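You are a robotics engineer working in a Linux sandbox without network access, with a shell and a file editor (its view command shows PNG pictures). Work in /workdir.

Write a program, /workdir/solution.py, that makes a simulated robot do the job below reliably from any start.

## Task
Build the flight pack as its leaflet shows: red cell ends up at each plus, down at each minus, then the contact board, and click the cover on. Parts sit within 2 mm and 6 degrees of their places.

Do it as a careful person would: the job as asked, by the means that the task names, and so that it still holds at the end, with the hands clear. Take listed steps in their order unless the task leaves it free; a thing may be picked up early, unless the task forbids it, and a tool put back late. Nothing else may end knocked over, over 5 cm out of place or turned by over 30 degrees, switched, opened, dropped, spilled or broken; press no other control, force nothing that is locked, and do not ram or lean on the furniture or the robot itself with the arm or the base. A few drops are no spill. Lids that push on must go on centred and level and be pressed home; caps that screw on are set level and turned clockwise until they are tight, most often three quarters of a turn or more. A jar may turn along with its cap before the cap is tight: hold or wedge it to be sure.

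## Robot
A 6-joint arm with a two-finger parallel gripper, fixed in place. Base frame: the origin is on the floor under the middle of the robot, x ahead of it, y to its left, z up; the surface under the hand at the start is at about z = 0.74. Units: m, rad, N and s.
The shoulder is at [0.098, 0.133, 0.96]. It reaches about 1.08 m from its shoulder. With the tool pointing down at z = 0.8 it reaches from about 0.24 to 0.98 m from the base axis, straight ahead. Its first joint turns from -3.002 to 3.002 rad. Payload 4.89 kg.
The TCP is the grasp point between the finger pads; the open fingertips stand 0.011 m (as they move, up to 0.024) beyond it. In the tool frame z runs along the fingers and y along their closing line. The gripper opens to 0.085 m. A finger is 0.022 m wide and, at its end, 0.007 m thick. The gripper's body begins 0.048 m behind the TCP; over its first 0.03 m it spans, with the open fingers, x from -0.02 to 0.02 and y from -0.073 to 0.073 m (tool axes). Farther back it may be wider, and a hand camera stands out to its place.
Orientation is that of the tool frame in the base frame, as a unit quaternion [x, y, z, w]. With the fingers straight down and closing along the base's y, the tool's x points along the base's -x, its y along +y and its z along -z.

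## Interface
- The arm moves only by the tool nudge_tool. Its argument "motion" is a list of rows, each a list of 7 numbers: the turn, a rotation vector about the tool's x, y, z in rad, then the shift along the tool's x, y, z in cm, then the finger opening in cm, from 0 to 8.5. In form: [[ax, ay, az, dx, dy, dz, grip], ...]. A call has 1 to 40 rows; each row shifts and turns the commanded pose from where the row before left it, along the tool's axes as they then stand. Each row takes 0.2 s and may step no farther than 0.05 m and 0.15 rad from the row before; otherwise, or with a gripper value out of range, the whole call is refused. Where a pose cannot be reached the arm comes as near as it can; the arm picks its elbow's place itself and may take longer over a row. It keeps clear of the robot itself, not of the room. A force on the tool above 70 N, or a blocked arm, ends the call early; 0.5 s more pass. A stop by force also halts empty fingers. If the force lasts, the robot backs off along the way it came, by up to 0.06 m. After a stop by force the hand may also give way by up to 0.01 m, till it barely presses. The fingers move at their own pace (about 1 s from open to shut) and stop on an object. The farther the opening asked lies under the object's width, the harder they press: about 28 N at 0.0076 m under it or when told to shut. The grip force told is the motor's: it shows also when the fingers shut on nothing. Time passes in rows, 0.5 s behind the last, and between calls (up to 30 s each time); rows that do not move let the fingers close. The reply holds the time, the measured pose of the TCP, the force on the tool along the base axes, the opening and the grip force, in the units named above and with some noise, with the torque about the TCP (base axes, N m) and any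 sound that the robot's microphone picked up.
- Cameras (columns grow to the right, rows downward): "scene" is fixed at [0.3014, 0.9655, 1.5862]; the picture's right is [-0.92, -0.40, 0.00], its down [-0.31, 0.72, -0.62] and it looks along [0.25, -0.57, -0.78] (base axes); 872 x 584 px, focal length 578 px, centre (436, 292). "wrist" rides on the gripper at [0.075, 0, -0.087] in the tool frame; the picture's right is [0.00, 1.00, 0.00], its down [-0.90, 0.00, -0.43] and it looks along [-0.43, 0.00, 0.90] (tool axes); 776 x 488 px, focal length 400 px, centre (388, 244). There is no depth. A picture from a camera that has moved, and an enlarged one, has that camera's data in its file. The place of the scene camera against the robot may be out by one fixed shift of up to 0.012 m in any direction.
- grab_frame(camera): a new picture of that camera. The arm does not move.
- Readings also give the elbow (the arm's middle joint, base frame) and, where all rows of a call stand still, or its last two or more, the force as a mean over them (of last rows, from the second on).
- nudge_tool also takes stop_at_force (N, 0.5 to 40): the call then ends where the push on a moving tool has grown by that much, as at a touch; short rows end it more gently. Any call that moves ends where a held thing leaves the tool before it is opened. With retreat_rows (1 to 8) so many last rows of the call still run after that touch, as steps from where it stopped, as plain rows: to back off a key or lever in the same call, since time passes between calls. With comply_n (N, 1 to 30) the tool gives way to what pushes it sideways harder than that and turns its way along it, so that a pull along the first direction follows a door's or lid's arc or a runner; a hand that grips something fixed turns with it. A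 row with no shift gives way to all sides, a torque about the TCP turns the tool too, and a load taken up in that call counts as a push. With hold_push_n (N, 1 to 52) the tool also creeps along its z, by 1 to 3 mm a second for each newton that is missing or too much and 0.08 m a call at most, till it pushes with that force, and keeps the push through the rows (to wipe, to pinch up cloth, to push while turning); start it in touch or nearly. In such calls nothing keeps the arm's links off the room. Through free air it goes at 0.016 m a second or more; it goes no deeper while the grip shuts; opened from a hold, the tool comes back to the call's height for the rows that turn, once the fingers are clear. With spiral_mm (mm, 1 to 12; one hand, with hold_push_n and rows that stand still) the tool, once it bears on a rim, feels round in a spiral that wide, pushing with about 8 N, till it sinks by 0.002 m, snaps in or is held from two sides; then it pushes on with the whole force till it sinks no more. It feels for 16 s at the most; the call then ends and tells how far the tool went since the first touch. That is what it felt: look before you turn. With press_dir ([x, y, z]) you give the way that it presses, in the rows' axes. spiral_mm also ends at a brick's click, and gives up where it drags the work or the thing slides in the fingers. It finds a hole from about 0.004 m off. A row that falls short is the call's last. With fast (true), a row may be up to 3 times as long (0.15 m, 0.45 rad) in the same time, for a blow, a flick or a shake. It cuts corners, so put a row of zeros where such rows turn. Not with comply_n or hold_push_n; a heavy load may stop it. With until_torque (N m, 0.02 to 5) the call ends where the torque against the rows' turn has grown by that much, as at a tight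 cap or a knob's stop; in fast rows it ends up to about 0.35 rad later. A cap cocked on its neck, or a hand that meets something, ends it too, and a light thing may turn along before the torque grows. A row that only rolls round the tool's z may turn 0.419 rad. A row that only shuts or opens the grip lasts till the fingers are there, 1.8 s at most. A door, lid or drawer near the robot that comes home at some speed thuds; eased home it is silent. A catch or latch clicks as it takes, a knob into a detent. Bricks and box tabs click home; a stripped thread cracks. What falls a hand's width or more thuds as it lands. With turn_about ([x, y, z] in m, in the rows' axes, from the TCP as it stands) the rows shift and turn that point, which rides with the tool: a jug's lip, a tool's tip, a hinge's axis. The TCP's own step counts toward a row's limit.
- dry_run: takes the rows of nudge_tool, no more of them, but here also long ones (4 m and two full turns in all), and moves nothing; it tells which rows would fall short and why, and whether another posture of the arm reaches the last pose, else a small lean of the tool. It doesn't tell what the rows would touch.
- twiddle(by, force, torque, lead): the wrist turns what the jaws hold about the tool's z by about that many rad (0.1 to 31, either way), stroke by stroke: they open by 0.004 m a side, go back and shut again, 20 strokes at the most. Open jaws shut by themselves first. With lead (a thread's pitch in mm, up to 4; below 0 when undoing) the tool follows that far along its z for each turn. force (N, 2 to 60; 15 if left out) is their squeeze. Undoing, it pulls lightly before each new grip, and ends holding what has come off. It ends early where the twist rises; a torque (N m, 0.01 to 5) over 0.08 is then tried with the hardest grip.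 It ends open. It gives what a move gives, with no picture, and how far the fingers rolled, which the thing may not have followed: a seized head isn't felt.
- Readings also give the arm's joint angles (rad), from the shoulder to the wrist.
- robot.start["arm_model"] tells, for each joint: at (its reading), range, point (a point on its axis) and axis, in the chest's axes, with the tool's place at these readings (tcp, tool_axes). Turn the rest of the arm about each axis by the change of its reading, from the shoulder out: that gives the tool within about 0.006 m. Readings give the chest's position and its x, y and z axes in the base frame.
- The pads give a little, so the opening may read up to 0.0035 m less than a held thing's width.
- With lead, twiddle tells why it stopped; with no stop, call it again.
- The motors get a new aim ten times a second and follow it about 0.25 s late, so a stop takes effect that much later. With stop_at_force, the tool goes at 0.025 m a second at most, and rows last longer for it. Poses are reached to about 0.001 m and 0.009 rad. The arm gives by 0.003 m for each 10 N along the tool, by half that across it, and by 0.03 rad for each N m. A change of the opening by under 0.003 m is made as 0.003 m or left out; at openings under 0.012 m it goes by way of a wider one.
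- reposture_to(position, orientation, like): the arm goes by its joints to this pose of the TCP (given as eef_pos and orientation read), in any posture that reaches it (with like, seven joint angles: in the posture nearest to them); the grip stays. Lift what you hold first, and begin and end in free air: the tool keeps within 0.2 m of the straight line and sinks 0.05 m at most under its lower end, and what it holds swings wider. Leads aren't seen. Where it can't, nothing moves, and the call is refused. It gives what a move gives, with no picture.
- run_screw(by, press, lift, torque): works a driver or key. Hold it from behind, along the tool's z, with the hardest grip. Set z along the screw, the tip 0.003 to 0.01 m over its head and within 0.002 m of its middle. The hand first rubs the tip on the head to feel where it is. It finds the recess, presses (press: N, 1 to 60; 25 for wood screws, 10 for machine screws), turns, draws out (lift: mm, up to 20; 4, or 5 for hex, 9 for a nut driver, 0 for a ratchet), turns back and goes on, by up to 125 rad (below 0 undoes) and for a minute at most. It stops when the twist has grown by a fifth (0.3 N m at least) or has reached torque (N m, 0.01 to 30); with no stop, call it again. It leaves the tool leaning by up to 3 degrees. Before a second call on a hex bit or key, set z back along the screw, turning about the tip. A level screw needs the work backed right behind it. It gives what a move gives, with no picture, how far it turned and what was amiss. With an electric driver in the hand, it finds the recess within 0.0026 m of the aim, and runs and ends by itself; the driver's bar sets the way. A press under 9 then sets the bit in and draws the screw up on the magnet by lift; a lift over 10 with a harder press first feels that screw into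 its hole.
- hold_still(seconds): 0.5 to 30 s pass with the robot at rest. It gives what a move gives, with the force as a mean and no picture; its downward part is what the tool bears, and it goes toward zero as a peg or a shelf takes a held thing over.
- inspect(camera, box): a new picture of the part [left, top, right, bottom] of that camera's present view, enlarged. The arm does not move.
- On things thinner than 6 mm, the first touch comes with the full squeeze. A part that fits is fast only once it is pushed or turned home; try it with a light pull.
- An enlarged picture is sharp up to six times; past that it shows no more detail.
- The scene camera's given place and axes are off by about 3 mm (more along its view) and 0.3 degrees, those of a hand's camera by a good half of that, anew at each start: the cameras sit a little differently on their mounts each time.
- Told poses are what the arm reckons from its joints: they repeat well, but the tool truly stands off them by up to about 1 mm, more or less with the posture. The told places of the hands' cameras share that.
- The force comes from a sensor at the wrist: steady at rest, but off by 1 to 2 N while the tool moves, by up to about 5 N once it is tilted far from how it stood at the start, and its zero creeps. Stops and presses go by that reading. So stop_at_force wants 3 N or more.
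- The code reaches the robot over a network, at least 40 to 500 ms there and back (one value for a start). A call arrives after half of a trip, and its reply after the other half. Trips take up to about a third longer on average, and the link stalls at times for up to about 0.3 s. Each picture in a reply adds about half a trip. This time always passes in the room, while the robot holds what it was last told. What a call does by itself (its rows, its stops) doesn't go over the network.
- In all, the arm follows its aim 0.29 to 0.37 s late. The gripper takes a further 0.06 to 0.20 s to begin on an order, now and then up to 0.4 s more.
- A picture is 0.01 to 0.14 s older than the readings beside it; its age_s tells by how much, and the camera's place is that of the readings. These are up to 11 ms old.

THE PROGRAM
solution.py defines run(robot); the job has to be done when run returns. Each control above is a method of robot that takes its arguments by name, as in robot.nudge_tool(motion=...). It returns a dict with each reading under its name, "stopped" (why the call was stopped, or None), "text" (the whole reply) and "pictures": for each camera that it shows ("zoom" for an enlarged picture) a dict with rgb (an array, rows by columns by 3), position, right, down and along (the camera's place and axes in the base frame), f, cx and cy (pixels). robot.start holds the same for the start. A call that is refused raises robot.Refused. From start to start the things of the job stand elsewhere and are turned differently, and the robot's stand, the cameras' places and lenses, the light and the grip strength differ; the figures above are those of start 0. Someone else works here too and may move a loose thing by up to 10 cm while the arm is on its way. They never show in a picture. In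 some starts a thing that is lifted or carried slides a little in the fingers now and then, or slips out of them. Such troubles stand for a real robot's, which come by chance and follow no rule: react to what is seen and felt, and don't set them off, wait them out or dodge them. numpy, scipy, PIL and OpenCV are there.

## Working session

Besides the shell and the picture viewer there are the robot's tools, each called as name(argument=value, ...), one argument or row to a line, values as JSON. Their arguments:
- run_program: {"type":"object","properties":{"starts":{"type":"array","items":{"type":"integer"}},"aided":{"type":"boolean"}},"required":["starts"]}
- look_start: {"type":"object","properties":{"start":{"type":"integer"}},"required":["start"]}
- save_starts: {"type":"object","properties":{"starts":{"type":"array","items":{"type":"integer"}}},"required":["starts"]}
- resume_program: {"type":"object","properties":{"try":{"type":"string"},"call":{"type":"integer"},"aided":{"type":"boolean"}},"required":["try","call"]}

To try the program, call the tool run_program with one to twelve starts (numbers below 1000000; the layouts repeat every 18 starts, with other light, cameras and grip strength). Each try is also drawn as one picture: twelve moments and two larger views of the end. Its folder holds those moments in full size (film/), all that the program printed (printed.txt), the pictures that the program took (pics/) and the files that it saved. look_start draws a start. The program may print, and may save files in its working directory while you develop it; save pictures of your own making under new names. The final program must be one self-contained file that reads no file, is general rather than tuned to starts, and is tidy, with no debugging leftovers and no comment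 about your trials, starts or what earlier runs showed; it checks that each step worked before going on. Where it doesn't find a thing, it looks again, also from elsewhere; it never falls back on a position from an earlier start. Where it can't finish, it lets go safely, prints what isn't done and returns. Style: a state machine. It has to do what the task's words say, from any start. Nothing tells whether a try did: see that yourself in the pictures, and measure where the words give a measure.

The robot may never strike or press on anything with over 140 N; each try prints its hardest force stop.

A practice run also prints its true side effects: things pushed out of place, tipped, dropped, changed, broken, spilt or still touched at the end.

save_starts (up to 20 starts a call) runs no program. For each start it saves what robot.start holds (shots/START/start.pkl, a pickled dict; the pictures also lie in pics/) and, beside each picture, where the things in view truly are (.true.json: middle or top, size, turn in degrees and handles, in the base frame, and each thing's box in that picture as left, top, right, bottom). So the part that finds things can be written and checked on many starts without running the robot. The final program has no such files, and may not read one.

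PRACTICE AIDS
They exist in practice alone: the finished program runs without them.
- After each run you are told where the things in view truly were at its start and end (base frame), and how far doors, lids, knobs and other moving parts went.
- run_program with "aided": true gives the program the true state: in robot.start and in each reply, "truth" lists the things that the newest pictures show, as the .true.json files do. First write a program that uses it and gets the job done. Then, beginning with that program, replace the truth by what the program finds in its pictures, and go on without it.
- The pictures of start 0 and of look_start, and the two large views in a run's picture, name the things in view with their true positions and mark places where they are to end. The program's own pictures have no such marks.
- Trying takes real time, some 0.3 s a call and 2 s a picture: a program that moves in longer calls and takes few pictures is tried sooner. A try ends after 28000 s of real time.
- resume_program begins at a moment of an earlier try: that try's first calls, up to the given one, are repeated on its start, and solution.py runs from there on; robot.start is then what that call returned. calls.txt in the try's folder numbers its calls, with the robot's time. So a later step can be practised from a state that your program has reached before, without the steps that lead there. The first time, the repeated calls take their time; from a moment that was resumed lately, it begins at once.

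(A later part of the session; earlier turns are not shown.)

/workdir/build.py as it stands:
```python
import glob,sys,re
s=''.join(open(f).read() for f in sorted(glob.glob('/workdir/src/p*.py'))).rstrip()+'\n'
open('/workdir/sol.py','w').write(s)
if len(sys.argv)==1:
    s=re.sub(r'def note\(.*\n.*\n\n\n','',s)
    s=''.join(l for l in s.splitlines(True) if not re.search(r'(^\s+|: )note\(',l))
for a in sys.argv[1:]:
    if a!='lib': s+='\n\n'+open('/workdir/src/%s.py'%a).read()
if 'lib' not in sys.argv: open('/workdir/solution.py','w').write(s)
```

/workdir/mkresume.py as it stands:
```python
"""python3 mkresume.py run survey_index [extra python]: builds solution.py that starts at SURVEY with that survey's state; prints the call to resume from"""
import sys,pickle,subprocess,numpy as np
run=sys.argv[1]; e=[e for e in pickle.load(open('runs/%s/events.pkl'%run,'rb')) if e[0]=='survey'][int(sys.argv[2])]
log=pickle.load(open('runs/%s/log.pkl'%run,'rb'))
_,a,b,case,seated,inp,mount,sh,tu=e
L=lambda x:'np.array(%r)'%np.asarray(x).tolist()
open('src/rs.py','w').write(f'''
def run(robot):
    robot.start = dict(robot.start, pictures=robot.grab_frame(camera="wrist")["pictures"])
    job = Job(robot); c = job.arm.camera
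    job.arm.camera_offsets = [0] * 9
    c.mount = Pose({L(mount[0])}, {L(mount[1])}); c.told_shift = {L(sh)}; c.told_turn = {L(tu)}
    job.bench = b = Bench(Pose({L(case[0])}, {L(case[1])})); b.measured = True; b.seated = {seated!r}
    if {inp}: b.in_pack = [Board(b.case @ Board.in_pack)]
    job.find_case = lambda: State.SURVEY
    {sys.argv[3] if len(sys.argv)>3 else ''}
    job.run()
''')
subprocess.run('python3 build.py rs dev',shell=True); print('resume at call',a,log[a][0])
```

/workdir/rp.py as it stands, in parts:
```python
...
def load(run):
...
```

```bash
cd /workdir && python3 mkresume.py 026_start116 3 "globals()['red_up_in'] = lambda s: s not in (2, 3, 6, 7)" && cat src/rs.py && cat src/dev.py
```

```text
resume at call 212 nudge_tool

def run(robot):
    robot.start = dict(robot.start, pictures=robot.grab_frame(camera="wrist")["pictures"])
    job = Job(robot); c = job.arm.camera
    job.arm.camera_offsets = [0] * 9
    c.mount = Pose(np.array([-0.00022893299725794413, -0.0006653654550393888, 0.0009371273585806303]), np.array([[0.9999998643894774, -0.00032482977146233315, -0.0004070708123490649], [0.0003263404883368286, 0.9999930400407543, 0.003716634490504518], [0.0004058607056206346, -0.003716766830177463, 0.9999930104362819]])); c.told_shift = np.array([-0.00027977262051875895, 0.001368232583916218, 8.55348304730219e-05]); c.told_turn = np.array([[0.9999996273210096, -0.0004495027125351993, 0.0007370923641988313], [0.00045016005668318756, 0.9999995009495188, -0.0008918837573960501], [-0.0007366910921843118, 0.0008922152345501644, 0.9999993306188809]])
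    job.bench = b = Bench(Pose(np.array([0.5470534305393385, 0.2593651388883047, 0.790000017174328]), np.array([[-0.00021114422177911468, 0.9999999777090359, -2.125914598757312e-07], [-0.9999999777090409, -0.00021114422173867302, 1.9023756087928217e-07], [1.9019266918034534e-07, 2.1263162269892963e-07, 0.9999999999999591]]))); b.measured = True; b.seated = {0: True, 1: True, 2: False, 3: False, 4: True, 5: True, 6: False, 7: False, 8: True}
    if False: b.in_pack = [Board(b.case @ Board.in_pack)]
    job.find_case = lambda: State.SURVEY
    globals()['red_up_in'] = lambda s: s not in (2, 3, 6, 7)
    job.run()
import pickle as _pickle, traceback as _tb
class _Logger:
    def __init__(s, robot):
        s._r = robot; s.Refused = robot.Refused; s.start = robot.start; s.log = [('start', {}, s._strip(robot.start))]
        s.truth = robot.start.get('truth')
    def _strip(s, rep):
        rep = dict(rep)
        rep['pictures'] = {k: {a: b for a, b in p.items() if a != 'rgb'} for k, p in rep.get('pictures', {}).items()}
        return rep
    def __getattr__(s, name):
        def call(**kw):
            rep = getattr(s._r, name)(**kw)
            s.log.append((name, kw, s._strip(rep)))
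            if rep.get('heard') or (rep.get('stopped') and 'as much as was asked' not in rep['stopped']):
                print('\n   [%d %s] %s | %s' % (len(s.log) - 1, name, rep.get('stopped'), rep.get('heard')))
            return rep
        return call
_events = []
def _pr(p): return (p.p, p.R)
def _hook(r):
    def truth_note(part, pose):
        truth = next((rep['truth'] for _, _, rep in reversed(r.log) if rep.get('truth') and 'wrist' in rep['pictures'] or 'zoom' in rep['pictures'] and rep.get('truth')), None)
        if not truth: return
        key = {'cell': 'lithium', 'contact board': 'green contact', 'cover': 'cover'}[part.name]
        mid = pose.world({'cell': 0 * Z, 'contact board': 3.3 * MM * Z, 'cover': -27 * MM * Z}[part.name])
        ts = [t for t in truth if key in t['name']]
        if ts:
            t = min(ts, key=lambda t: np.linalg.norm(mid - t['centre']))
            print('<err', np.round((mid - t['centre']) / MM, 1), 'tilt', round(np.degrees(np.arccos(np.clip(pose.R[2, 2], -1, 1))), 1), t.get('tilt'), end='> ')
    fih = Part.fit_in_hand
    def fit_in_hand(self, view, grip):
        f = fih(self, view, grip); c = view.camera
        _events.append(('held', len(r.log) - 1, type(self).__name__, _pr(grip), _pr(f.pose), f.support, _pr(c.mount), c.told_shift, c.told_turn))
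        truth_note(self, f.pose)
        return f
    Part.fit_in_hand = fit_in_hand
    g = Job.grasp
    def grasp(self):
        truth_note(self.plan.part, self.plan.part.pose); return g(self)
    Job.grasp = grasp
    sv = Job.survey
    def survey(self):
        first = len(r.log); c = self.arm.camera; seated = dict(self.bench.seated); case = self.bench.case
        try: return sv(self)
        finally: _events.append(('survey', first, len(r.log), _pr(case), seated, bool(self.bench.in_pack), _pr(c.mount), c.told_shift, c.told_turn))
    Job.survey = survey
_run = run
def run(robot):
    import io, contextlib
    r = _Logger(robot); out = io.StringIO()
    _hook(r)
    class Tee:
        def write(s, t):
            out.write(t.replace('PLAN', '#%d PLAN' % len(r.log)))
        def flush(s): pass
    try:
        with contextlib.redirect_stdout(Tee()):
            _run(r)
    except Exception:
        out.write('CRASH ' + _tb.format_exc())
    finally:
        _pickle.dump(r.log, open('log.pkl', 'wb'))
        _pickle.dump(_events, open('events.pkl', 'wb'))
        open('notes.txt', 'w').write(out.getvalue())
        import re
        for l in out.getvalue().split('\n'):
            m = re.search(r'([A-Z_]{5,}: .*|SPIRAL.*|CRASH.*|   \[.*|The .*|Not done.*|No [a-z].*|.*Error.*)', l)
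            if m: print(m.group(1)[:150])
```

resume_program(
  try="026_start116",
  call=234,
  aided=true,
)

```text
start 116: the program ran to its end; ended at 1009 s after 166 calls; force stops 0; side effects: none; picture: runs/027_start116/film.png
truly, at the start (base frame, m): purple lithium cell middle [0.432, 0.607, 0.775], turned 43.0 degrees; purple lithium cell middle [0.379, 0.019, 0.775], turned -136.0 degrees; purple lithium cell middle [0.417, 0.447, 0.781], turned 15.0 degrees; purple lithium cell middle [0.43, 0.395, 0.781], turned 15.0 degrees; purple lithium cell middle [0.689, 0.509, 0.775], turned 140.0 degrees; purple lithium cell middle [0.586, 0.486, 0.775], turned 153.0 degrees; purple lithium cell middle [0.46, 0.101, 0.781], turned 0.0 degrees; purple lithium cell middle [0.514, 0.101, 0.781], turned 0.0 degrees; purple lithium cell middle [0.547, 0.381, 0.775], turned -31.0 degrees; purple lithium cell middle [0.573, 0.085, 0.775], turned -153.0 degrees; purple lithium cell middle [0.46, -0.007, 0.781], turned 0.0 degrees; purple lithium cell middle [0.514, -0.007, 0.781], turned 0.0 degrees; green contact board middle [0.651, 0.382, 0.764], turned 83.0 degrees; pack cover middle [0.65, 0.081, 0.767], turned -81.0 degrees; cell case middle [0.547, 0.26, 0.782], turned -90.0 degrees; green cell stand middle [0.487, 0.047, 0.752], turned -90.0 degrees
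truly, at the end (base frame, m): purple lithium cell middle [0.559, 0.223, 0.779], turned 39.0 degrees; purple lithium cell middle [0.559, 0.272, 0.779], turned 178.0 degrees; purple lithium cell middle [0.56, 0.247, 0.779], turned 6.0 degrees; purple lithium cell middle [0.559, 0.296, 0.779], turned 7.0 degrees; purple lithium cell middle [0.472, -0.291, 0.751], turned 9.0 degrees; purple lithium cell middle [0.535, 0.271, 0.779], turned 151.0 degrees; purple lithium cell middle [0.535, 0.248, 0.779], turned 2.0 degrees; purple lithium cell middle [0.535, 0.296, 0.779], turned 0.0 degrees; purple lithium cell middle [0.535, 0.321, 0.779], turned -32.0 degrees; purple lithium cell middle [0.56, 0.32, 0.779], turned -146.0 degrees; purple lithium cell middle [0.535, 0.199, 0.779], turned -161.0 degrees; purple lithium cell middle [0.535, 0.222, 0.779], turned 141.0 degrees; green contact board middle [0.651, 0.382, 0.764], turned 83.0 degrees; pack cover middle [0.65, 0.081, 0.767], turned -81.0 degrees; green signal lead middle [0.604, -0.111, 0.743]; green signal plug middle [0.721, -0.09, 0.746], turned -86.0 degrees
No cell was found that the hand can take.
Not done: 1 of the cells, the contact board, the cover.
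```

```bash
cd /workdir && cat runs/027_start116/notes.txt | cut -c1-260; ls runs/027_start116 runs/027_start116/film
```

```text
survey 6 0 True True
#18 PLAN INSERT_CELL 9  [0.433 0.607 0.774] [0. 0. 1.] 0.316 0.021 [ 0.  0. -1.]
  close 0.932 [-0.696 -0.619 -0.047] <err [ 0.  -0.5 -0.8] tilt 0.0 0> grip 20.9 [0.1 0.5 0.3]
<err [-0.1 -1.3  0.9] tilt 0.5 1>   held 0.82 [-0.  -0.2  1.6] [ 0.358 -0.541 -0.006] hover [-0.4 -0.5 49.8] lowered 24.7 24.0 [-0.1  0.5 -0.5]
case [546.9 259.2] 6
#31 PLAN INSERT_CELL 5  [0.38  0.018 0.776] [0. 0. 1.] 0.698 0.023 [-0.147  0.147 -0.978]
  close 0.886 [-0.485 -0.129 -0.094] <err [ 0.2 -0.9  0.5] tilt 0.0 0> grip 20.9 [0.6 0.  0.6]
<err [ 0.7  0.7 -0.2] tilt 0.5 1>   held 0.865 [-0.119  0.493 -0.846] [ 0.256 -0.248 -0.005] hover [-0.5  0.2 50.6] lowered 23.2 23.4 [-0.8  0.9 -0.1]
case [547.3 259.1] 7
#45 PLAN INSERT_CELL 6  [0.46  0.101 0.782] [-0. -0. -1.] 0.0 0.0 [ 0.  0. -1.]
  close 0.729 [-0.291 -0.46  -0.143] <err [ 0.1 -0.5  1.1] tilt 180.0 180> grip 20.9 [0.  0.6 0.4]
<err [-0.2 -0.4  0.3] tilt 179.9 180>   held 0.818 [-0.2  0.6  1.2] [-0.062  0.048  0.002] hover [-0.  -0.  49.4] lowered 1.7 1.0 [-1.5  4.   1.1]
case [547.1 259.4] 8
#58 PLAN INSERT_CELL 7  [0.417 0.447 0.782] [-0. -0. -1.] 0.316 0.021 [ 0.  0. -1.]
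  close 0.792 [-0.142 -0.562 -0.122] <err [-0.2 -0.5  0.9] tilt 180.0 180> grip 20.9 [0.2 0.9 0.7]
<err [ 0.2  0.1 -0.5] tilt 179.8 180>   held 0.841 [-0.1  1.2  1.1] [ 0.061  0.087 -0.   ] hover [ 0.4  0.1 49.3] lowered 21.7 21.2 [-0.5  1.1  0.2]
case [547.3 259.2] 9
#71 PLAN SET_DOWN 8  [ 0.515 -0.007  0.782] [-0. -0. -1.] 9.4 0.0 [ 0.     0.819 -0.574]
  close 0.646 [-0.82  -0.891 -0.112] <err [-0.  -1.   1.4] tilt 180.0 180> grip 20.9 [-3.7  0.9  2.5]
<err [0.7 0.2 0.7] tilt 91.4 90>   held 0.932 [-0.3  0.7  1.1] [-1.3  0.1  0.2] set down 0.876 [-1.1 -0.3  1.9]
case [547.3 259.1] 9
#84 PLAN INSERT_CELL 8  [0.575 0.547 0.75 ] [-0.5    0.866  0.   ] 3.9 0.021 [ 0.354 -0.612 -0.707]
  close 0.875 [-3.1 -0.5  0. ] <err [-0.1 -0.1 -0.5] tilt 90.0 90> grip 20.9 [ 1.1  1.4 -0.7]
<err [-0.3 -0.3 -0.6] tilt 0.6 1>   held 0.756 [ 0.367 -0.198 -0.128] [-0.403 -0.792  0.017] hover [-0.3  0.  49.6] lowered 18.9 18.3 [-3.2  2.1  1. ]
case [547.2 259.1] 10
#100 PLAN SET_DOWN 10  [ 0.461 -0.008  0.782] [-0. -0. -1.] 9.4 0.0 [ 0.     0.819 -0.574]
  close 0.688 [-0.462 -0.126 -0.133] <err [ 0.2 -0.6  1.1] tilt 180.0 180> grip 20.9 [-3.8  0.6  2.3]
<err [-0.1 -0.7  0.3] tilt 91.0 90>   held 0.867 [-0.871  0.282  0.718] [-1.3 -0.5  0.4] set down 1.1 [-1.1 -0.1  1.7]
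  socket 10 0.0 0.625
case [547.2 259.2] 10
#113 PLAN INSERT_CELL 10  [0.575 0.547 0.75 ] [-0.5    0.866  0.   ] 3.7 0.013 [ 0.354 -0.612 -0.707]
  close 0.82 [-2.6 -1.3  0. ] <err [ 0.5  0.  -0.5] tilt 90.0 90> grip 20.9 [ 1.   1.1 -1.5]
<err [-0.   1.5 -0.7] tilt 0.6 1>   held 0.795 [ 2.5  0.3 -1.6] [-0.035  0.362  0.216] hover [-0.5  0.5 50.3] lowered 4.8 4.4 [-3.8  2.   2.9]
case [547.2 259. ] 11
survey 0 0 True True
survey 0 0 True True
survey 0 0 True True
No cell was found that the hand can take.
Not done: 1 of the cells, the contact board, the cover.
runs/027_start116:
calls.txt
events.pkl
film
film.png
log.pkl
notes.txt
pics
printed.txt
solution.py

runs/027_start116/film:
00_44s.png
01_67s.png
02_104s.png
03_153s.png
04_195s.png
05_244s.png
06_310s.png
07_387s.png
08_478s.png
09_659s.png
10_818s.png
11_1009s.png
```

View /workdir/runs/027_start116/film.png

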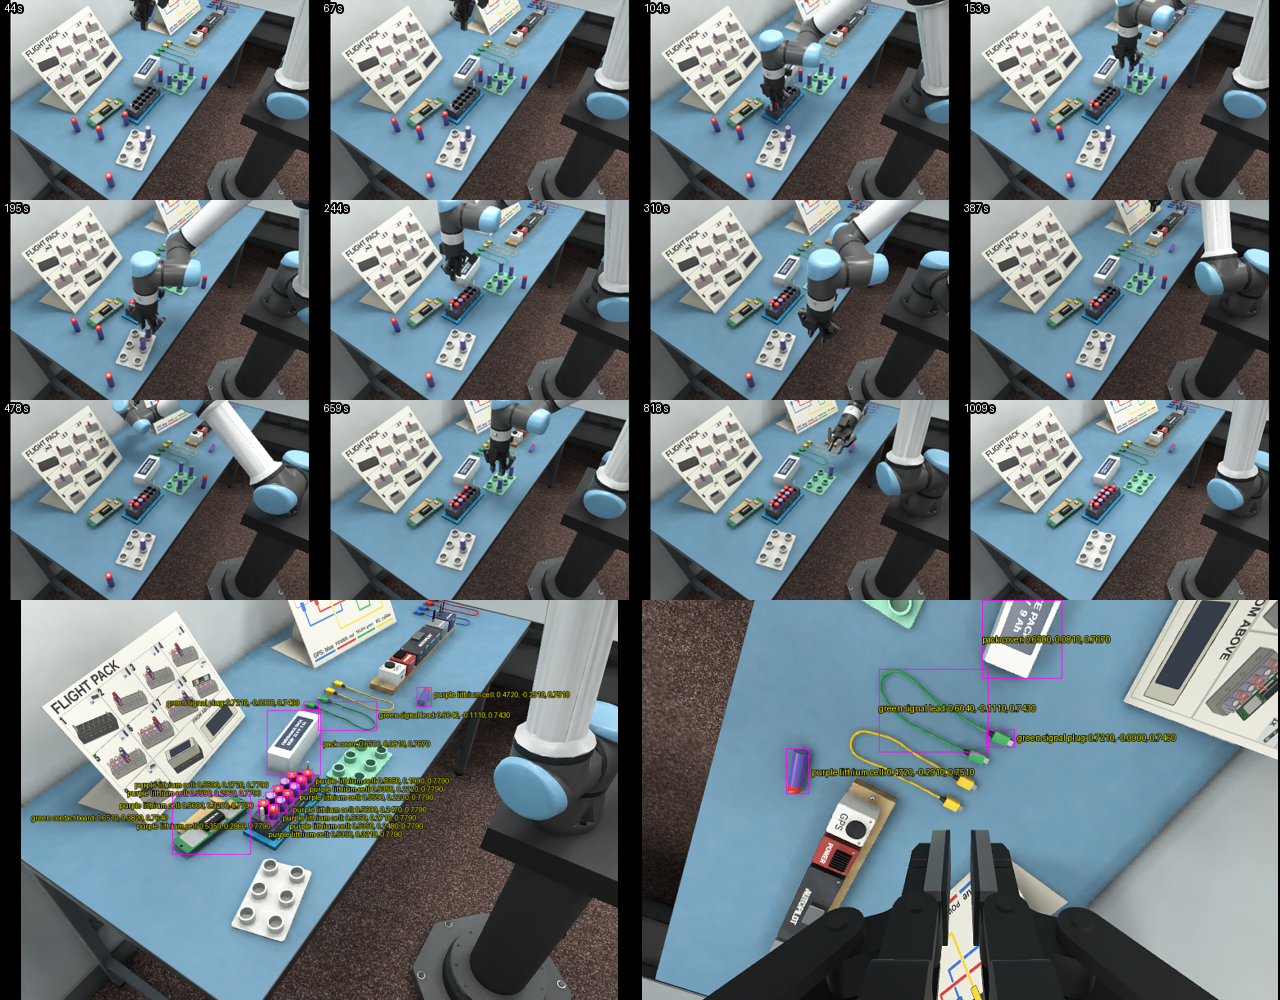

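```bash
cd /workdir && cat src/p3_find.py && cat src/p1_geometry.py
```

```text
# ---------------------------------------------------------------------------- finding things

def match_case(view):
    """A rough pose of the case from the pattern of its sockets, or None."""
    def pattern(x, y):
        holes = np.min([np.hypot(x - socket[0], y - socket[1]) for socket in SOCKETS], axis=0)
        return ramp(holes, 8 * MM, 13 * MM), (np.abs(x) < 80 * MM) & (np.abs(y) < 25 * MM)

    grid = plane_grid((0.2, 1.0), (-0.8, 0.9), BENCH_Z + CASE_HEIGHT, 2 * MM)
    brightness, seen = view.sample(view.tint("dark") / -60, grid)
    if not seen.any():
        return None
    score, pose = best_match(np.where(seen, brightness, np.median(brightness[seen])), grid, pattern, 0.09)
    return pose if score > 0.65 else None


def by_marks(view, case):
    """The case's pose turned so that its first column is the one marked plus, or None."""
    spots = np.array([[x, 0, z] for x, z in ((0, 0), (3, 0), (-3, 0), (0, 3), (0, -3))]) * MM
    wall = np.sign(case.local(view.pose.p)[1]) * CASE_HALF[1] * Y + MARK_Z * Z
    marks = SOCKETS[::2, :1] * X + wall
    plus = np.median(view.sample(view.share("red"), case.world(marks[:, None] + spots))[0], axis=1) > 0.1
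    votes = int(plus[::2].sum()) - int(plus[1::2].sum())
    return None if votes == 0 else case if votes > 0 else case @ HALF_TURN


def patch_grid(case, z, pitch):
    return plane_grid(case.p[0] + PATCH[0], case.p[1] + PATCH[1], z, pitch)


def off_bench(view):
    """How far each pixel's red share and cell share lie from those of the bare bench."""
    if "off bench" not in view.layers:
        colour = np.stack([view.share("red"), view.share("cell")], axis=-1)
        bluish = (colour[..., 0] < -0.06) & (np.abs(colour[..., 1] + 0.03) < 0.05) & (view.open > 0)
        view.layers["off bench"] = colour - (np.median(colour[bluish], axis=0) if bluish.any() else 0)
    return view.layers["off bench"]


def bench_likeness(view):
    return 1 - ramp(np.linalg.norm(off_bench(view) / (0.075, 0.04), axis=-1), 0.7, 1.3)


def cell_likeness(view):
    return ramp(off_bench(view)[..., 1] - np.clip(view.share("red"), 0, 0.1), 0.06, 0.12)


def cell_hull(cell, margin=0.0):
    ring = arc_edge(0, CELL_RADIUS + margin, 1, "cell").points
    return cell.world(np.concatenate([ring + end * (CELL_HALF + margin) * Z for end in (-1, 1)]))


def stands(cell):
    return abs(cell.R[2, 2]) > np.cos(12 * DEG)


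def cell_at(middle, axis):
    """A cell's pose with its y level."""
    level = unit(np.cross(Z, axis)) if np.hypot(axis[0], axis[1]) > 1e-6 else Y
    return Pose(middle, np.stack([np.cross(level, axis), level, axis], axis=1))


def at_rest(cell):
    """A fitted pose made exact where the cell plainly stands, or lies on the bench."""
    axis = cell.R[:, 2]
    if abs(axis[2]) > np.cos(2 * DEG):
        return cell_at(cell.p, np.sign(axis[2]) * Z)
    if abs(axis[2]) < np.sin(3 * DEG) and abs(cell.p[2] - BENCH_Z - CELL_RADIUS) < 2 * MM:
        return cell_at([*cell.p[:2], BENCH_Z + CELL_RADIUS], unit(axis * (1, 1, 0)))
    return cell_at(cell.p, axis)


def fit_cell(views, guess, slack, reaches):
    outline = standing_cell_outline(np.sign(guess.R[2, 2]) * 20 * MM) if stands(guess) else cell_outline
    pose, support = fit_outline(views, outline, guess, slack, reaches)
    return Fit(at_rest(pose), support)


def red_end_forward(views, cell):
    """The cell with its z towards its red end; an end that can't be seen is the lower one."""
    ring = arc_edge(0, 7.5 * MM, 1, "red", count=8).points
    upward = cell.R[:, 2] * (1 if cell.R[2, 2] >= 0 else -1)
    cell = cell_at(cell.p, upward)
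    images = [ramp(view.share("red"), 0.08, 0.2) for view in views]
    upper, lower = (mosaic(views, images, cell.world(ring + end * 33.5 * MM * Z))[0].mean() for end in (1, -1))
    return cell if upper > max(0.6 * lower, 0.2) else cell_at(cell.p, -upward)


def cell_guesses(views, evidence, case):
    """For each peak of the views' summed evidence a standing, a lying and a leaning cell; best first."""
    pitch = 4 * MM
    grid = patch_grid(case, BENCH_Z + 2.5 * MM, pitch)[:, :, None] + pitch * np.arange(29)[:, None] * Z
    volume = sum(view.read(cv2.GaussianBlur(image, (0, 0), 3), view.project(grid)[0])
                 for view, image in zip(views, evidence))

    def best_line(middles, axes, span):
        lines = middles[:, None] + np.linspace(*span, 7)[:, None] * MM * axes[:, None]
        scores = ndimage.map_coordinates(volume, ((lines - grid[0, 0, 0]) / pitch).T, order=1).mean(axis=0)
        scores[lines[..., 2].min(axis=1) < BENCH_Z + 6 * MM] = 0
        return scores.max(), cell_at(middles[scores.argmax()], axes[scores.argmax()])

    around = np.array([[x, y, 0] for x in range(-28, 29, 4) for y in range(-28, 29, 4)]) * MM
    beside = around[np.abs(around).max(axis=1) < 9 * MM]
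    level = np.array([heading(yaw) for yaw in np.arange(0, 360, 10) * DEG])
    slanted = np.concatenate([level * np.cos(rise) + np.sin(rise) * Z for rise in np.linspace(0, 90, 8) * DEG])
    slanted, slides = np.repeat(slanted, 9, axis=0), np.tile(np.linspace(-28, 28, 9) * MM, len(slanted))
    groups = []
    for peak in grid[(volume == ndimage.maximum_filter(volume, 5)) & (volume > 0.9)]:
        foot = np.array([*peak[:2], BENCH_Z])
        groups.append([
            best_line(foot + beside + (CELL_HALF + 3 * MM) * Z, np.tile(Z, (len(beside), 1)), (-10, 28)),
            best_line(np.tile(foot + around + CELL_RADIUS * Z, (18, 1)),
                      np.repeat(level[:18], len(around), axis=0), (-30, 30)),
            best_line(peak + slides[:, None] * slanted, slanted, (-30, 30))])
    groups.sort(key=lambda group: -max(score for score, _ in group))
    return [[cell for score, cell in group if score > 0.7] for group in groups]


def find_cells(views, case, known):
    """The cells in the pictures other than the known ones. Each takes up the pixels it explains."""
    evidence = [(cell_likeness(view) - bench_likeness(view) - ramp(-off_bench(view)[..., 1], 0.05, 0.09))
                * view.open for view in views]
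    inside = np.array([[x, y, z] for x, y in ((5, 0), (-5, 0), (0, 5), (0, -5)) for z in range(-30, 31, 6)]) * MM

    def explain(cell):
        for view, image in zip(views, evidence):
            image[view.silhouette(cell_hull(cell), 2) & (image > 0)] = 0

    def backed(cell):
        points = cell.world(inside)
        if stands(cell):
            points = points[points[:, 2] > points[:, 2].min() + 20 * MM]
        shares = np.sort([view.sample(image, points)[0].mean() for view, image in zip(views, evidence)])
        apart = all(np.linalg.norm(cell.p - other.p) > 15 * MM for other in known + cells)
        return apart and shares[-2] > 0.15 and shares.sum() > 0.7

    def fitted(guess):
        tilt = 0.5 if stands(guess) else 8
        return fit_cell(views, red_end_forward(views, guess), [5, 5, 5, tilt, tilt, 0], [8, 6, 4, 3])

    cells = []
    for cell in known:
        explain(cell)
    for least_support in (0.7, 0.45):
        for group in cell_guesses(views, evidence, case):
            fits = [fitted(guess) for guess in group if backed(guess)]
            fits = [fit for fit in fits if fit.support > least_support and backed(fit.pose)]
            if fits:
                cells.append(red_end_forward(views, max(fits, key=lambda fit: fit.support).pose))
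                explain(cells[-1])
    return cells


def is_borne(cell, tall_things):
    """Whether a cell is low down or by something tall that can bear it, unlike those drawn on the leaflet."""
    return (cell_hull(cell)[:, 2].min() < BENCH_Z + 30 * MM
            or any(np.linalg.norm((cell.p - pose.p)[:2]) < 0.11 for pose in tall_things if pose))


def best_in_views(views, images, grid, pattern):
    """The best match of a pattern in each view, best first."""
    matches = []
    for view, image in zip(views, images):
        values, seen = view.sample(image, grid)
        if seen.any():
            matches.append((*best_match(np.where(seen, values, np.median(values[seen])), grid, pattern, 0.11), view))
    return sorted(matches, key=lambda match: -match[0])


def find_board(views, case):
    """The board's pose, or None. Its green frame is matched in single views and fitted in all."""
    def pattern(x, y):
        on_board = (np.abs(x) < BOARD_HALF[0]) & (np.abs(y) < BOARD_HALF[1])
        frame = on_board & ((np.abs(x) > 70 * MM) | (np.abs(y) > 21 * MM))
        return frame.astype(float), (np.abs(x) < 98 * MM) & (np.abs(y) < 36 * MM)

    images = [cv2.GaussianBlur(ramp(view.share("green"), 0.08, 0.25), (0, 0), 1.2) for view in views]
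    for level in BENCH_Z + np.array([19, 75]) * MM:
        fits = []
        for _, match, view in best_in_views(views, images, patch_grid(case, level, 3 * MM), pattern)[:3]:
            sight = (view.pose.p - match.p) / (view.pose.p[2] - match.p[2])
            for rise, roll in ((0, 0), (-15, 0), (18, 0), (-3, -22), (-3, 22)):
                guess = match.shifted(sight * rise * MM).nudged([0, 0, 0, roll * DEG, 0, 0])
                fits.append(fit_outline(views, board_outline, guess, [6, 6, 8, 12, 5, 4], [9, 6, 4, 3]))
        board, support = max(fits, key=lambda fit: fit.support, default=(None, 0))
        if support > 0.45:
            board = max((board, board @ HALF_TURN), key=lambda pose: plug_redness(views, pose))
            if plug_redness(views, board) > 0.12:
                return board
    return None


def plug_redness(views, board):
    top = board.world(PLUG[0] + CORNERS * PLUG[1] * (0.4, 0.5, 0) + PLUG[1] * Z)
    return mosaic(views, [view.share("red") for view in views], top)[0].mean()


def find_cover(views, case):
    """The cover's pose, or None, from its dark label on the white top."""
    def pattern(x, y):
        label = (np.abs(x) < LABEL_HALF[0]) & (np.abs(y) < LABEL_HALF[1])
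        text = (np.abs(x) < 54 * MM) & (np.abs(y) < 11 * MM)
        return 1.0 - label, (np.abs(x) < COVER_HALF[0]) & (np.abs(y) < COVER_HALF[1]) & ~text

    images = [view.tint("dark") / -60 for view in views]
    for level in BENCH_Z + np.array([COVER_HEIGHT, 100 * MM]):
        fits = []
        for _, match, view in best_in_views(views, images, patch_grid(case, level, 3 * MM), pattern)[:4]:
            sight = (view.pose.p - match.p) / (view.pose.p[2] - match.p[2])
            for rise in (0, 15):
                fits.append(fit_outline(views, cover_outline, match.shifted(sight * rise * MM),
                                        [6, 6, 6, 5, 3, 4], [9, 6, 4, 3]))
        cover, support = max(fits, key=lambda fit: fit.support, default=(None, 0))
        if support > 0.55:
            return by_text(views, cover)
    return None


def by_text(views, cover):
    """The cover's pose turned so that its text reads along x: the first line is the longer one."""
    def overhang(pose):
        ends = np.array([[side * x, y, 0] for side in (-1, 1) for x in (49.5, 51, 52.5) for y in range(3, 10)]) * MM
        return mosaic(views, [view.tint("white") for view in views], pose.world(ends))[0].mean()

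    return max((cover, cover @ HALF_TURN), key=overhang)


"""Builds the flight pack: twelve cells in the leaflet's order, the contact board, the cover.

The job is a state machine (class Job). Every part is found by fitting its outline to pictures,
measured again in the hand, put in under a force guard, and checked before the next step.
Lengths are in metres and angles in radians unless a factor MM or DEG says otherwise.
"""
from collections import namedtuple
from enum import Enum
from functools import lru_cache, partial
from itertools import product

import cv2
import numpy as np
from scipy import ndimage
from scipy.spatial.transform import Rotation

MM = 1e-3
DEG = np.pi / 180
X, Y, Z = np.eye(3)

# The bench and the patch of it that is searched, measured from the middle of the case.
BENCH_Z = 0.74
PATCH = np.array([[-0.26, 0.36], [-0.52, 0.48]])

# Cell: origin in its middle, z towards the red end.
CELL_RADIUS = 10.5 * MM
CELL_HALF = 35 * MM
RED_BAND_Z = 23.3 * MM

# Case: origin in the middle of its top face, x from the thick pin to the thin pin.
CASE_HEIGHT = 50 * MM
CASE_HALF = np.array([90, 29]) * MM
STEP_HALF = np.array([86.7, 25.7]) * MM
LEDGE_Z = -10 * MM
SOCKETS = np.array([[(column - 2.5) * 24.5, (row - 0.5) * 24.5, 0]
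                    for column in range(6) for row in range(2)]) * MM
SOCKET_DEPTH = 46 * MM
SEATED_TOP = 2 * CELL_HALF - SOCKET_DEPTH
PIN_X = 81.25 * MM
PIN_TOP = 33 * MM
MARK_Z = -22.7 * MM

# Board: origin in the middle of its top face, x from the wide hole to the narrow hole.
BOARD_HALF = np.array([86.4, 24.9]) * MM
BOARD_THICKNESS = 2.8 * MM
BLOCK = (np.array([0, 0, 6.1]) * MM, np.array([25, 13, 6.1]) * MM)
PLUG = (np.array([-58, 0, 4]) * MM, np.array([6, 10, 4]) * MM)

# Cover: origin in the middle of its top face, x along the label's text.
COVER_HALF = np.array([90, 29]) * MM
COVER_HEIGHT = 54 * MM
LABEL_HALF = np.array([65, 22]) * MM


# ---------------------------------------------------------------------------- geometry

def unit(v):
    v = np.asarray(v, float)
    return v / np.maximum(np.linalg.norm(v, axis=-1, keepdims=True), 1e-12)


def turn(rotation_vector):
    return cv2.Rodrigues(np.asarray(rotation_vector, float))[0]


def turn_vector(matrix):
    return Rotation.from_matrix(matrix).as_rotvec()


def heading(angle):
    return np.array([np.cos(angle), np.sin(angle), 0.0])


class Pose:
    """A position p with axes R (as columns)."""

    def __init__(self, p=(0, 0, 0), R=np.eye(3)):
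        self.p = np.array(p, float)
        self.R = np.array(R, float)

    def __matmul__(self, other):
        return Pose(self.world(other.p), self.R @ other.R)

    def inverse(self):
        return Pose(-self.p @ self.R, self.R.T)

    def world(self, points):
        return np.asarray(points) @ self.R.T + self.p

    def local(self, points):
        return (np.asarray(points) - self.p) @ self.R

    def shifted(self, offset):
        return Pose(self.p + offset, self.R)

    def nudged(self, change):
        """Shifted along and turned about its own axes by the six numbers of change."""
        return self @ Pose(change[:3], turn(change[3:6]))

    def offset_from(self, other):
        """The distance and the angle between two poses."""
        return np.linalg.norm(self.p - other.p), np.linalg.norm(turn_vector(other.R.T @ self.R))


HALF_TURN = Pose(R=turn(np.pi * Z))
CORNERS = np.array([[i, j, k] for i in (-1, 1) for j in (-1, 1) for k in (-1, 1)])


def box_corners(pose, middle, half):
    return pose.world(middle + CORNERS * half)


def behind_box(points, eye, middle, half):
    """Which points a box hides from the eye."""
    ray = eye - points
    ray[np.abs(ray) < 1e-9] = 1e-9
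    low, high = (middle - half - points) / ray, (middle + half - points) / ray
    enter, leave = np.minimum(low, high).max(axis=1), np.maximum(low, high).min(axis=1)
    return (leave > np.maximum(enter, 0)) & (enter < 1)
```

```bash
cd /workdir && cat src/p2_vision.py; cat dbg.py
```

```text
# ---------------------------------------------------------------------------- pictures

WRIST_MOUNT = Pose([0.075, 0, -0.0874], turn(-25.5 * DEG * Y) @ turn(90 * DEG * Z))

# Weights of red, green and blue that make one kind of surface stand out.
TINTS = {
    "cell": (1, -2, 1),
    "red": (1, 0, -1),
    "green": (-1, 2, -1),
    "white": (1 / 3, 1 / 3, 1 / 3),
}


class Camera:
    """What is known of a camera's errors: those of its told pose, and those of its mount."""

    def __init__(self):
        self.told_shift = np.zeros(3)
        self.told_turn = np.eye(3)
        self.mount = Pose()


class View:
    """One picture with its geometry. open is 1 where nothing known stands in the way."""

    def __init__(self, picture, camera):
        self.rgb = cv2.GaussianBlur(np.asarray(picture["rgb"], np.float32), (0, 0), 0.7)
        self.size = np.array(self.rgb.shape[1::-1])
        self.focal = picture["f"]
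        self.centre = np.array([picture["cx"], picture["cy"]]) - 0.5
        u, _, v = np.linalg.svd(np.array([picture[axis] for axis in ("right", "down", "along")]).T)
        self.told = Pose(picture["position"], u @ v)
        self.camera = camera
        self.layers = {}
        self.open = np.ones(self.rgb.shape[:2], np.float32)

    @property
    def nominal(self):
        return Pose(self.told.p - self.camera.told_shift, self.camera.told_turn.T @ self.told.R)

    @property
    def pose(self):
        return self.nominal @ self.camera.mount

    @property
    def tool(self):
        """For a wrist picture: the pose of the tool, with more digits than the arm tells."""
        return self.nominal @ WRIST_MOUNT.inverse()

    def project(self, points):
        """The pixels of points, and how many pixels a metre covers there."""
        local = self.pose.local(points)
        scale = self.focal / np.maximum(local[..., 2], 1e-3)
        return local[..., :2] * scale[..., None] + self.centre, scale

    def silhouette(self, corners, margin=0):
        """The pixels that a convex body covers, widened by a margin of pixels."""
        image = np.zeros(self.open.shape, np.uint8)
        if self.pose.local(corners)[:, 2].min() > 0.01:
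            hull = cv2.convexHull(np.round(self.project(corners)[0]).astype(np.int32))
            cv2.fillConvexPoly(image, hull, 1)
            cv2.polylines(image, [hull], True, 1, 2 * margin + 1)
        return image > 0

    def hide(self, corners, margin=3):
        self.open[self.silhouette(corners, margin)] = 0

    def tint(self, name):
        """How strongly each pixel shows a tint, in grey levels."""
        if name not in self.layers:
            if name == "dark":
                self.layers[name] = -60 * np.log(self.tint("white") + 8)
            else:
                self.layers[name] = self.rgb @ np.array(TINTS[name], np.float32)
        return self.layers[name]

    def share(self, name):
        """A tint as a share of the pixel's brightness, so that the exposure drops out."""
        return self.tint(name) / (3 * self.tint("white") + 40)

    @staticmethod
    def read(image, pixels):
        """The image at these pixels; zero outside of it."""
        flat = np.clip(pixels, -9, 2e4).astype(np.float32).reshape(-1, 2)
        padded = np.pad(flat, ((0, -len(flat) % 1024), (0, 0))).reshape(-1, 1024, 2)
        values = cv2.remap(image, padded, None, cv2.INTER_LINEAR)
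        return values.ravel()[:len(flat)].reshape(pixels.shape[:-1])

    def sample(self, image, points):
        """The image where these points show, and whether each is in open view."""
        pixels = self.project(points)[0]
        return self.read(image, pixels), self.read(self.open, pixels) > 0.999


def ramp(values, low, high):
    return np.clip((values - low) / (high - low), 0, 1).astype(np.float32)


def plane_grid(x_range, y_range, z, pitch):
    x, y = np.meshgrid(np.arange(*x_range, pitch), np.arange(*y_range, pitch), indexing="ij")
    return np.stack([x, y, np.full_like(x, z)], axis=-1)


def mosaic(views, images, points):
    """The mean of the views' images at these points, and how many views show each."""
    total, count = 0.0, 0.0
    for view, image in zip(views, images):
        values, seen = view.sample(image, points)
        total, count = total + values * seen, count + seen
    return (total / np.maximum(count, 1)).astype(np.float32), count


def best_match(image, grid, pattern, half_length):
    """The level pose at which a flat pattern(x, y) correlates best with an image on a grid."""
    pitch = grid[0, 1, 1] - grid[0, 0, 1]
    radius = int(half_length / pitch) + 1
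    u, v = np.mgrid[-radius:radius + 1, -radius:radius + 1] * pitch
    best = (-np.inf, None)
    for yaw in np.arange(-180, 0, 5) * DEG:
        values, inside = pattern(u * np.cos(yaw) + v * np.sin(yaw), v * np.cos(yaw) - u * np.sin(yaw))
        window = (inside / inside.sum()).astype(np.float32)
        kernel = ((values - values[inside].mean()) / values[inside].std() * window).astype(np.float32)
        mean, square, product = (cv2.filter2D(a, -1, k, borderType=cv2.BORDER_REPLICATE)
                                 for a, k in ((image, window), (image ** 2, window), (image, kernel)))
        score = product / np.sqrt(np.maximum(square - mean ** 2, 0) + 0.01)
        index = np.unravel_index(score.argmax(), score.shape)
        if score[index] > best[0]:
            best = (score[index], Pose(grid[index], turn(yaw * Z)))
    return best


# ---------------------------------------------------------------------------- outlines

# Points on an edge, its direction there, and the direction in which a tint falls across it.
Edge = namedtuple("Edge", "points along falling tint")


def line_edge(start, end, falling, tint, spacing=4 * MM):
    start, end = np.array(start, float), np.array(end, float)
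    points = np.linspace(start, end, max(3, int(np.linalg.norm(end - start) / spacing)))
    return Edge(points, np.tile(unit(end - start), (len(points), 1)), np.tile(falling, (len(points), 1)), tint)


def arc_edge(middle, radius, sign, tint, around=0.0, spread=np.pi, count=16):
    """Part of a circle about z; the tint falls outward if sign is 1 and inward if it is -1."""
    angles = around + spread * np.linspace(-1, 1, 2 * count + 1)[1::2]
    outward = np.stack([np.cos(angles), np.sin(angles), 0 * angles], axis=1)
    return Edge(middle + radius * outward, np.cross(Z, outward), sign * outward, tint)


def side_edge(half, z, outward, sign, tint, middle=0.0, spacing=4 * MM):
    """One side of a level rectangle, without its round corners."""
    along = np.cross(Z, outward)
    centre = middle + outward * (np.abs(outward[:2]) @ half) + z * Z
    reach = along * (np.abs(along[:2]) @ half - 4 * MM)
    return line_edge(centre - reach, centre + reach, sign * outward, tint, spacing)


def keep(edge, wanted):
    return Edge(edge.points[wanted], edge.along[wanted], edge.falling[wanted], edge.tint)


SIDES = (X, Y, -X, -Y)


def cell_outline(eye):
    distance, azimuth = np.hypot(eye[0], eye[1]), np.arctan2(eye[1], eye[0])
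    near = np.arccos(min(1.0, CELL_RADIUS / max(distance, 1e-6)))
    rim = CELL_RADIUS - 0.2 * MM
    edges = []
    if near > 0.3:
        for side in (heading(azimuth - near), heading(azimuth + near)):
            edges.append(line_edge(CELL_RADIUS * side - 33 * MM * Z, CELL_RADIUS * side + 28 * MM * Z,
                                   side, "cell"))
    if distance > 0.35 * np.linalg.norm(eye):
        band = arc_edge(RED_BAND_Z * Z, CELL_RADIUS, 1, "red", azimuth, 0.7 * near, 12)
        edges.append(band._replace(falling=np.tile(-Z, (12, 1))))
    for end, terminal, tint in ((1, 4.2 * MM, "red"), (-1, 9.0 * MM, "cell")):
        middle = end * (CELL_HALF - 0.3 * MM) * Z
        facing = end * unit(eye - middle)[2]
        if facing > 0:
            arc = arc_edge(middle, rim, 1, "cell", azimuth + np.pi, np.pi - near - 0.1, 12)
            if facing > 0.35:
                edges.append(arc_edge(end * CELL_HALF * Z, terminal, -1, tint, count=12))
        elif near > 0.3:
            arc = arc_edge(middle, rim, 1, "cell", azimuth, near - 0.1, 10)
        else:
            continue
        edges.append(arc._replace(falling=arc.falling + end * Z))
    return edges


def standing_cell_outline(foot):
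    """The outline of a cell without the part below foot (along its z, or against it if negative)."""
    direction, hidden = np.sign(foot), abs(foot)
    return lambda eye: [keep(edge, direction * edge.points[:, 2] > hidden - CELL_HALF)
                        for edge in cell_outline(eye)]


def socket_rim(socket):
    return arc_edge(SOCKETS[socket] - 0.7 * MM * Z, 10.9 * MM, 1, "dark")


def case_outline(empty_sockets):
    def outline(eye):
        edges = [socket_rim(socket) for socket in empty_sockets]
        for outward in SIDES:
            rims = [(np.abs(outward[:2]) @ half - eye @ outward, half, z)
                    for half, z in ((STEP_HALF, 0.0), (CASE_HALF, LEDGE_Z))]
            if rims[1][0] > 0:
                _, half, z = max(rims, key=lambda rim: rim[0] / (eye[2] - rim[2]))
                edges.append(side_edge(half, z, outward, 1, "red"))
        return edges
    return outline


def board_outline(eye):
    edges = []
    for outward in SIDES:
        facing = eye @ outward > np.abs(outward[:2]) @ BOARD_HALF
        edges.append(side_edge(BOARD_HALF, -BOARD_THICKNESS * facing, outward, 1, "green"))
        for pad_x in (-49.2 * MM, 49.2 * MM):
            edges.append(side_edge(np.array([21, 21]) * MM, 0.2 * MM, outward, -1, "green", pad_x * X))
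    for middle, half in (BLOCK, PLUG):
        edges = [keep(edge, ~behind_box(edge.points, eye, middle, half + 1.2 * MM)) for edge in edges]
    return edges


def cover_outline(eye):
    edges = []
    for outward in SIDES:
        spacing = 4 * MM if outward[1] else 2 * MM
        edges.append(side_edge(LABEL_HALF, 0, outward, -1, "white", spacing=spacing))
        if eye @ outward < np.abs(outward[:2]) @ COVER_HALF:
            edges.append(side_edge(COVER_HALF - 0.2 * MM, -0.4 * MM, outward, 1, "white", spacing=2 * spacing))
    return edges


# ---------------------------------------------------------------------------- fitting

# Model points, the pixels found for them, the edge's normal there, and pixels per metre.
Matches = namedtuple("Matches", "points pixels normals scale found")
Fit = namedtuple("Fit", "pose support")


def match_edges(view, edges, pose, reach):
    """Looks for each edge point across its edge, as far as reach to either side."""
    points, along, falling = (np.concatenate([edge[i] for edge in edges]) for i in range(3))
    tints = np.concatenate([[edge.tint] * len(edge.points) for edge in edges])
    pixels, scale = view.project(pose.world(points))
    along, falling = (view.project(pose.world(points + 1e-4 * step))[0] - pixels for step in (along, falling))
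    along = unit(along)
    normals = np.stack([along[:, 1], -along[:, 0]], axis=1)
    normals *= np.sign((normals * falling).sum(axis=1, keepdims=True))
    steps = np.linspace(-1, 1, 21)
    spans = np.maximum(reach * scale, 5.0)[:, None] * normals
    rays = pixels[:, None] + steps[:, None] * spans[:, None]
    seen = view.read(view.open, rays).min(axis=1) > 0.999
    profile = np.zeros(rays.shape[:2])
    for tint in set(tints):
        own = tints == tint
        profile[own] = np.mean([view.read(view.tint(tint), rays[own] + shift * along[own, None])
                                for shift in (-1.5, 0, 1.5)], axis=0)
    fall = -ndimage.gaussian_filter1d(profile, 1.0, axis=1, order=1, mode="nearest")
    peak = np.clip((fall * (1 - 0.5 * steps ** 2)).argmax(axis=1), 1, len(steps) - 2)
    rows = np.arange(len(peak))
    before, at, after = (fall[rows, peak + i] for i in (-1, 0, 1))
    fraction = np.clip(0.5 * (after - before) / np.maximum(2 * at - before - after, 1e-6), -1, 1)
    contrast = profile[rows, np.maximum(peak - 4, 0)] - profile[rows, np.minimum(peak + 4, len(steps) - 1)]
    found = (contrast > 14) & (at >= np.maximum(before, after))
    pixels = pixels + (steps[peak] + fraction * (steps[1] - steps[0]))[:, None] * spans
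    return Matches(*(part[seen] for part in (points, pixels, normals, scale, found)))


def misfit(view, matches, pose):
    """How far each matched point lies from the edge that was found, in metres."""
    apart = view.project(pose.world(matches.points))[0] - matches.pixels
    return (apart * matches.normals).sum(axis=1) / matches.scale


def fit_outline(views, outline, guess, slack, reaches, camera=None):
    """Fits a pose to pictures, searching ever closer to the outline (reaches, in mm).

    slack tells how far the pose may be from the guess, in mm along and degrees about its axes.
    With a camera, six more numbers do so for that camera's mount, which is then fitted too.
    The support is the share of the outline in view that lies on an edge of the pictures.
    """
    slack = np.maximum(slack, 1e-3) * np.resize([MM, MM, MM, DEG, DEG, DEG], len(slack))
    mount = camera.mount if camera else None

    def pose_at(change):
        if camera:
            camera.mount = mount.nudged(change[6:] * slack[6:])
        return guess.nudged(change[:6] * slack[:6])

    def errors(change):
        pose = pose_at(change)
        return np.concatenate([misfit(view, m, pose) for view, m in zip(views, matches)])

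    change = np.zeros(len(slack))
    for reach in np.array(reaches) * MM:
        pose = pose_at(change)
        matches = [match_edges(view, outline(pose.local(view.pose.p)), pose, reach) for view in views]
        found = np.concatenate([m.found for m in matches])
        if found.sum() < 8:
            return Fit(pose, 0.0)
        noise = np.hypot(0.12 * MM, 0.35 / np.concatenate([m.scale for m in matches]))
        error = errors(change)
        slopes = np.stack([(errors(change + step) - error) / 1e-3 for step in 1e-3 * np.eye(len(slack))], axis=1)
        start = change
        for width in np.geomspace(reach / 2, reach / 8, 8):
            left = error + slopes @ (change - start)
            spread = np.maximum(width, noise)
            weight = found / (1 + (left / (1.5 * spread)) ** 2) ** 2 / (2 * spread) ** 2
            normal = slopes.T @ (weight[:, None] * slopes) + np.eye(len(slack))
            change = change - np.linalg.solve(normal, slopes.T @ (weight * left) + change)
    on_edge = found & (np.abs(errors(change)) < np.maximum(3 * noise, reach / 2))
    return Fit(pose_at(change), on_edge.mean())


"""replay a logged run through the present sol.py up to a call; returns the job"""
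from rp import *
import io,contextlib,sys
def replay(run,upto,quiet=True,hook=None):
    r=Replay(run); r.log=r.log[:upto+1]; job=Job(r)
    if hook: hook(job,r)
    out=io.StringIO()
    try:
        with contextlib.redirect_stdout(out if quiet else sys.stdout): job.run()
    except Replay.End: pass
    if 'DIVERGED' in out.getvalue(): print(out.getvalue()[-600:])
    return job,r
def calls(run,a,b):
    for i,(n,k,rep) in enumerate(load(run)):
        if a<=i<=b: print(i,n,len(k.get('motion',[])),{x:y for x,y in k.items() if x!='motion'},rep.get('eef_pos'),rep.get('finger_gap'),rep.get('wrist_force'),(rep.get('stopped') or '')[:50],[p['file'][-22:] for p in rep['pictures'].values()])
def events(run): return pickle.load(open('runs/%s/events.pkl'%run,'rb'))
def view_at(log,i,mount,shift,turn_):
    cam=Camera(); cam.mount=Pose(*mount); cam.told_shift=shift; cam.told_turn=turn_
    pic=list(log[i][2]['pictures'].values())[0]; v=View(pic,cam)
    gap=next(log[k][2]['finger_gap'] for k in range(i,-1,-1) if log[k][2].get('finger_gap') is not None)
    for c in hand_parts(gap)[:FINGER_PARTS]: v.hide(v.tool.world(c),int(v.focal*0.015))
    v.truth=log[i][2].get('truth'); return v
def world(run,k=-1):
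    """a Job with the bench as of survey k of a run"""
    log=load(run); e=[e for e in events(run) if e[0]=='survey'][k]
    _,a,b,case,seated,inp,mount,sh,tu=e
    views=[view_at(log,i,mount,sh,tu) for i in range(a,b) if log[i][2]['pictures']]
    job=Job(Replay(run)); bench=job.bench=Bench(Pose(*case)); bench.seated=dict(seated)
    if inp: bench.in_pack=[Board(bench.case@Board.in_pack)]
    it=iter(views); job.look_at=lambda *a,**k: next(it)
    try: job.survey()
    except StopIteration: print('needs more views')
    return job,views
def show_terrain(job,out='tmp/a.png',scale=1.2):
    h=job.bench.terrain().heights; im=cv2.applyColorMap(np.clip((h-BENCH_Z)/0.09*255,0,255).astype(np.uint8),cv2.COLORMAP_TURBO)
    cv2.imwrite(out,cv2.resize(im[::-1,::-1],None,fx=scale,fy=scale,interpolation=cv2.INTER_NEAREST))
```

```bash
cd /workdir && ls shots | head -40 && python3 - <<'E'
import json,glob,numpy as np
for s in range(18):
    fs=glob.glob(f'shots/{s}/pics/*scene*.true.json')+glob.glob(f'shots/{s}/*scene*.true.json')
    if not fs: continue
    t=json.load(open(fs[0]))
    t=t if isinstance(t,list) else t.get('things',t)
    out=[]
    for x in t:
        if 'lithium' in x['name']: continue
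        c=x.get('centre') or x.get('middle') or x.get('top')
        out.append((x['name'],np.round(c,2).tolist()))
    print(s,out)
E
```

```text
0
1
10
11
12
13
14
15
16
17
2
3
4
5
6
7
8
9
0 [('green contact board', [0.7, 0.49, 0.76]), ('pack cover', [0.71, 0.27, 0.77]), ('yellow signal lead', [0.65, -0.05, 0.74]), ('green signal lead', [0.65, 0.04, 0.74])]
1 [('green contact board', [0.72, 0.53, 0.76]), ('pack cover', [0.7, 0.23, 0.77]), ('green cell stand', [0.54, 0.2, 0.75]), ('green signal lead', [0.65, 0.04, 0.74])]
2 [('green contact board', [0.83, 0.54, 0.76]), ('pack cover', [0.83, 0.23, 0.77]), ('green cell stand', [0.64, 0.2, 0.75]), ('cell case', [0.7, 0.41, 0.78])]
3 [('green contact board', [0.77, 0.48, 0.76]), ('pack cover', [0.74, 0.18, 0.77]), ('green cell stand', [0.59, 0.11, 0.75]), ('green signal lead', [0.7, -0.01, 0.74])]
4 [('green contact board', [0.88, 0.34, 0.76]), ('pack cover', [0.81, 0.14, 0.77]), ('green cell stand', [0.68, 0.11, 0.75]), ('cell case', [0.7, 0.31, 0.78])]
5 [('green contact board', [0.77, 0.58, 0.76]), ('pack cover', [0.75, 0.37, 0.77]), ('green cell stand', [0.59, 0.2, 0.75]), ('green signal lead', [0.7, 0.04, 0.74])]
6 [('green contact board', [0.81, 0.49, 0.76]), ('pack cover', [0.78, 0.29, 0.77])]
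7 [('green contact board', [0.71, 0.44, 0.76]), ('pack cover', [0.7, 0.2, 0.77])]
8 [('green contact board', [0.65, 0.38, 0.76]), ('pack cover', [0.65, 0.08, 0.77]), ('white cell stand', [0.44, 0.45, 0.75])]
9 [('green contact board', [0.81, 0.47, 0.76]), ('pack cover', [0.8, 0.26, 0.77]), ('cell case', [0.65, 0.41, 0.78]), ('white cell stand', [0.59, 0.62, 0.75])]
10 [('green contact board', [0.79, 0.45, 0.76]), ('pack cover', [0.74, 0.21, 0.77]), ('cell case', [0.65, 0.31, 0.78]), ('white cell stand', [0.54, 0.5, 0.75])]
11 [('green contact board', [0.78, 0.45, 0.76]), ('pack cover', [0.79, 0.24, 0.77]), ('green signal lead', [0.7, 0.04, 0.74]), ('yellow signal lead', [0.7, -0.05, 0.74])]
12 [('green contact board', [0.72, 0.56, 0.76]), ('pack cover', [0.71, 0.33, 0.77]), ('white cell stand', [0.5, 0.57, 0.75]), ('cell case', [0.6, 0.41, 0.78])]
13 [('green contact board', [0.84, 0.52, 0.76]), ('pack cover', [0.86, 0.28, 0.77])]
14 [('green contact board', [0.73, 0.53, 0.76]), ('pack cover', [0.73, 0.3, 0.77]), ('yellow signal lead', [0.65, -0.05, 0.74]), ('green signal lead', [0.65, 0.04, 0.74])]
15 [('green contact board', [0.7, 0.44, 0.76]), ('pack cover', [0.69, 0.21, 0.77]), ('cell case', [0.6, 0.31, 0.78]), ('green cell stand', [0.54, 0.1, 0.75])]
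16 [('green contact board', [0.73, 0.6, 0.76]), ('pack cover', [0.74, 0.33, 0.77]), ('green cell stand', [0.59, 0.25, 0.75]), ('cell case', [0.65, 0.46, 0.78])]
17 [('green contact board', [0.82, 0.62, 0.75]), ('pack cover', [0.8, 0.35, 0.77])]
```

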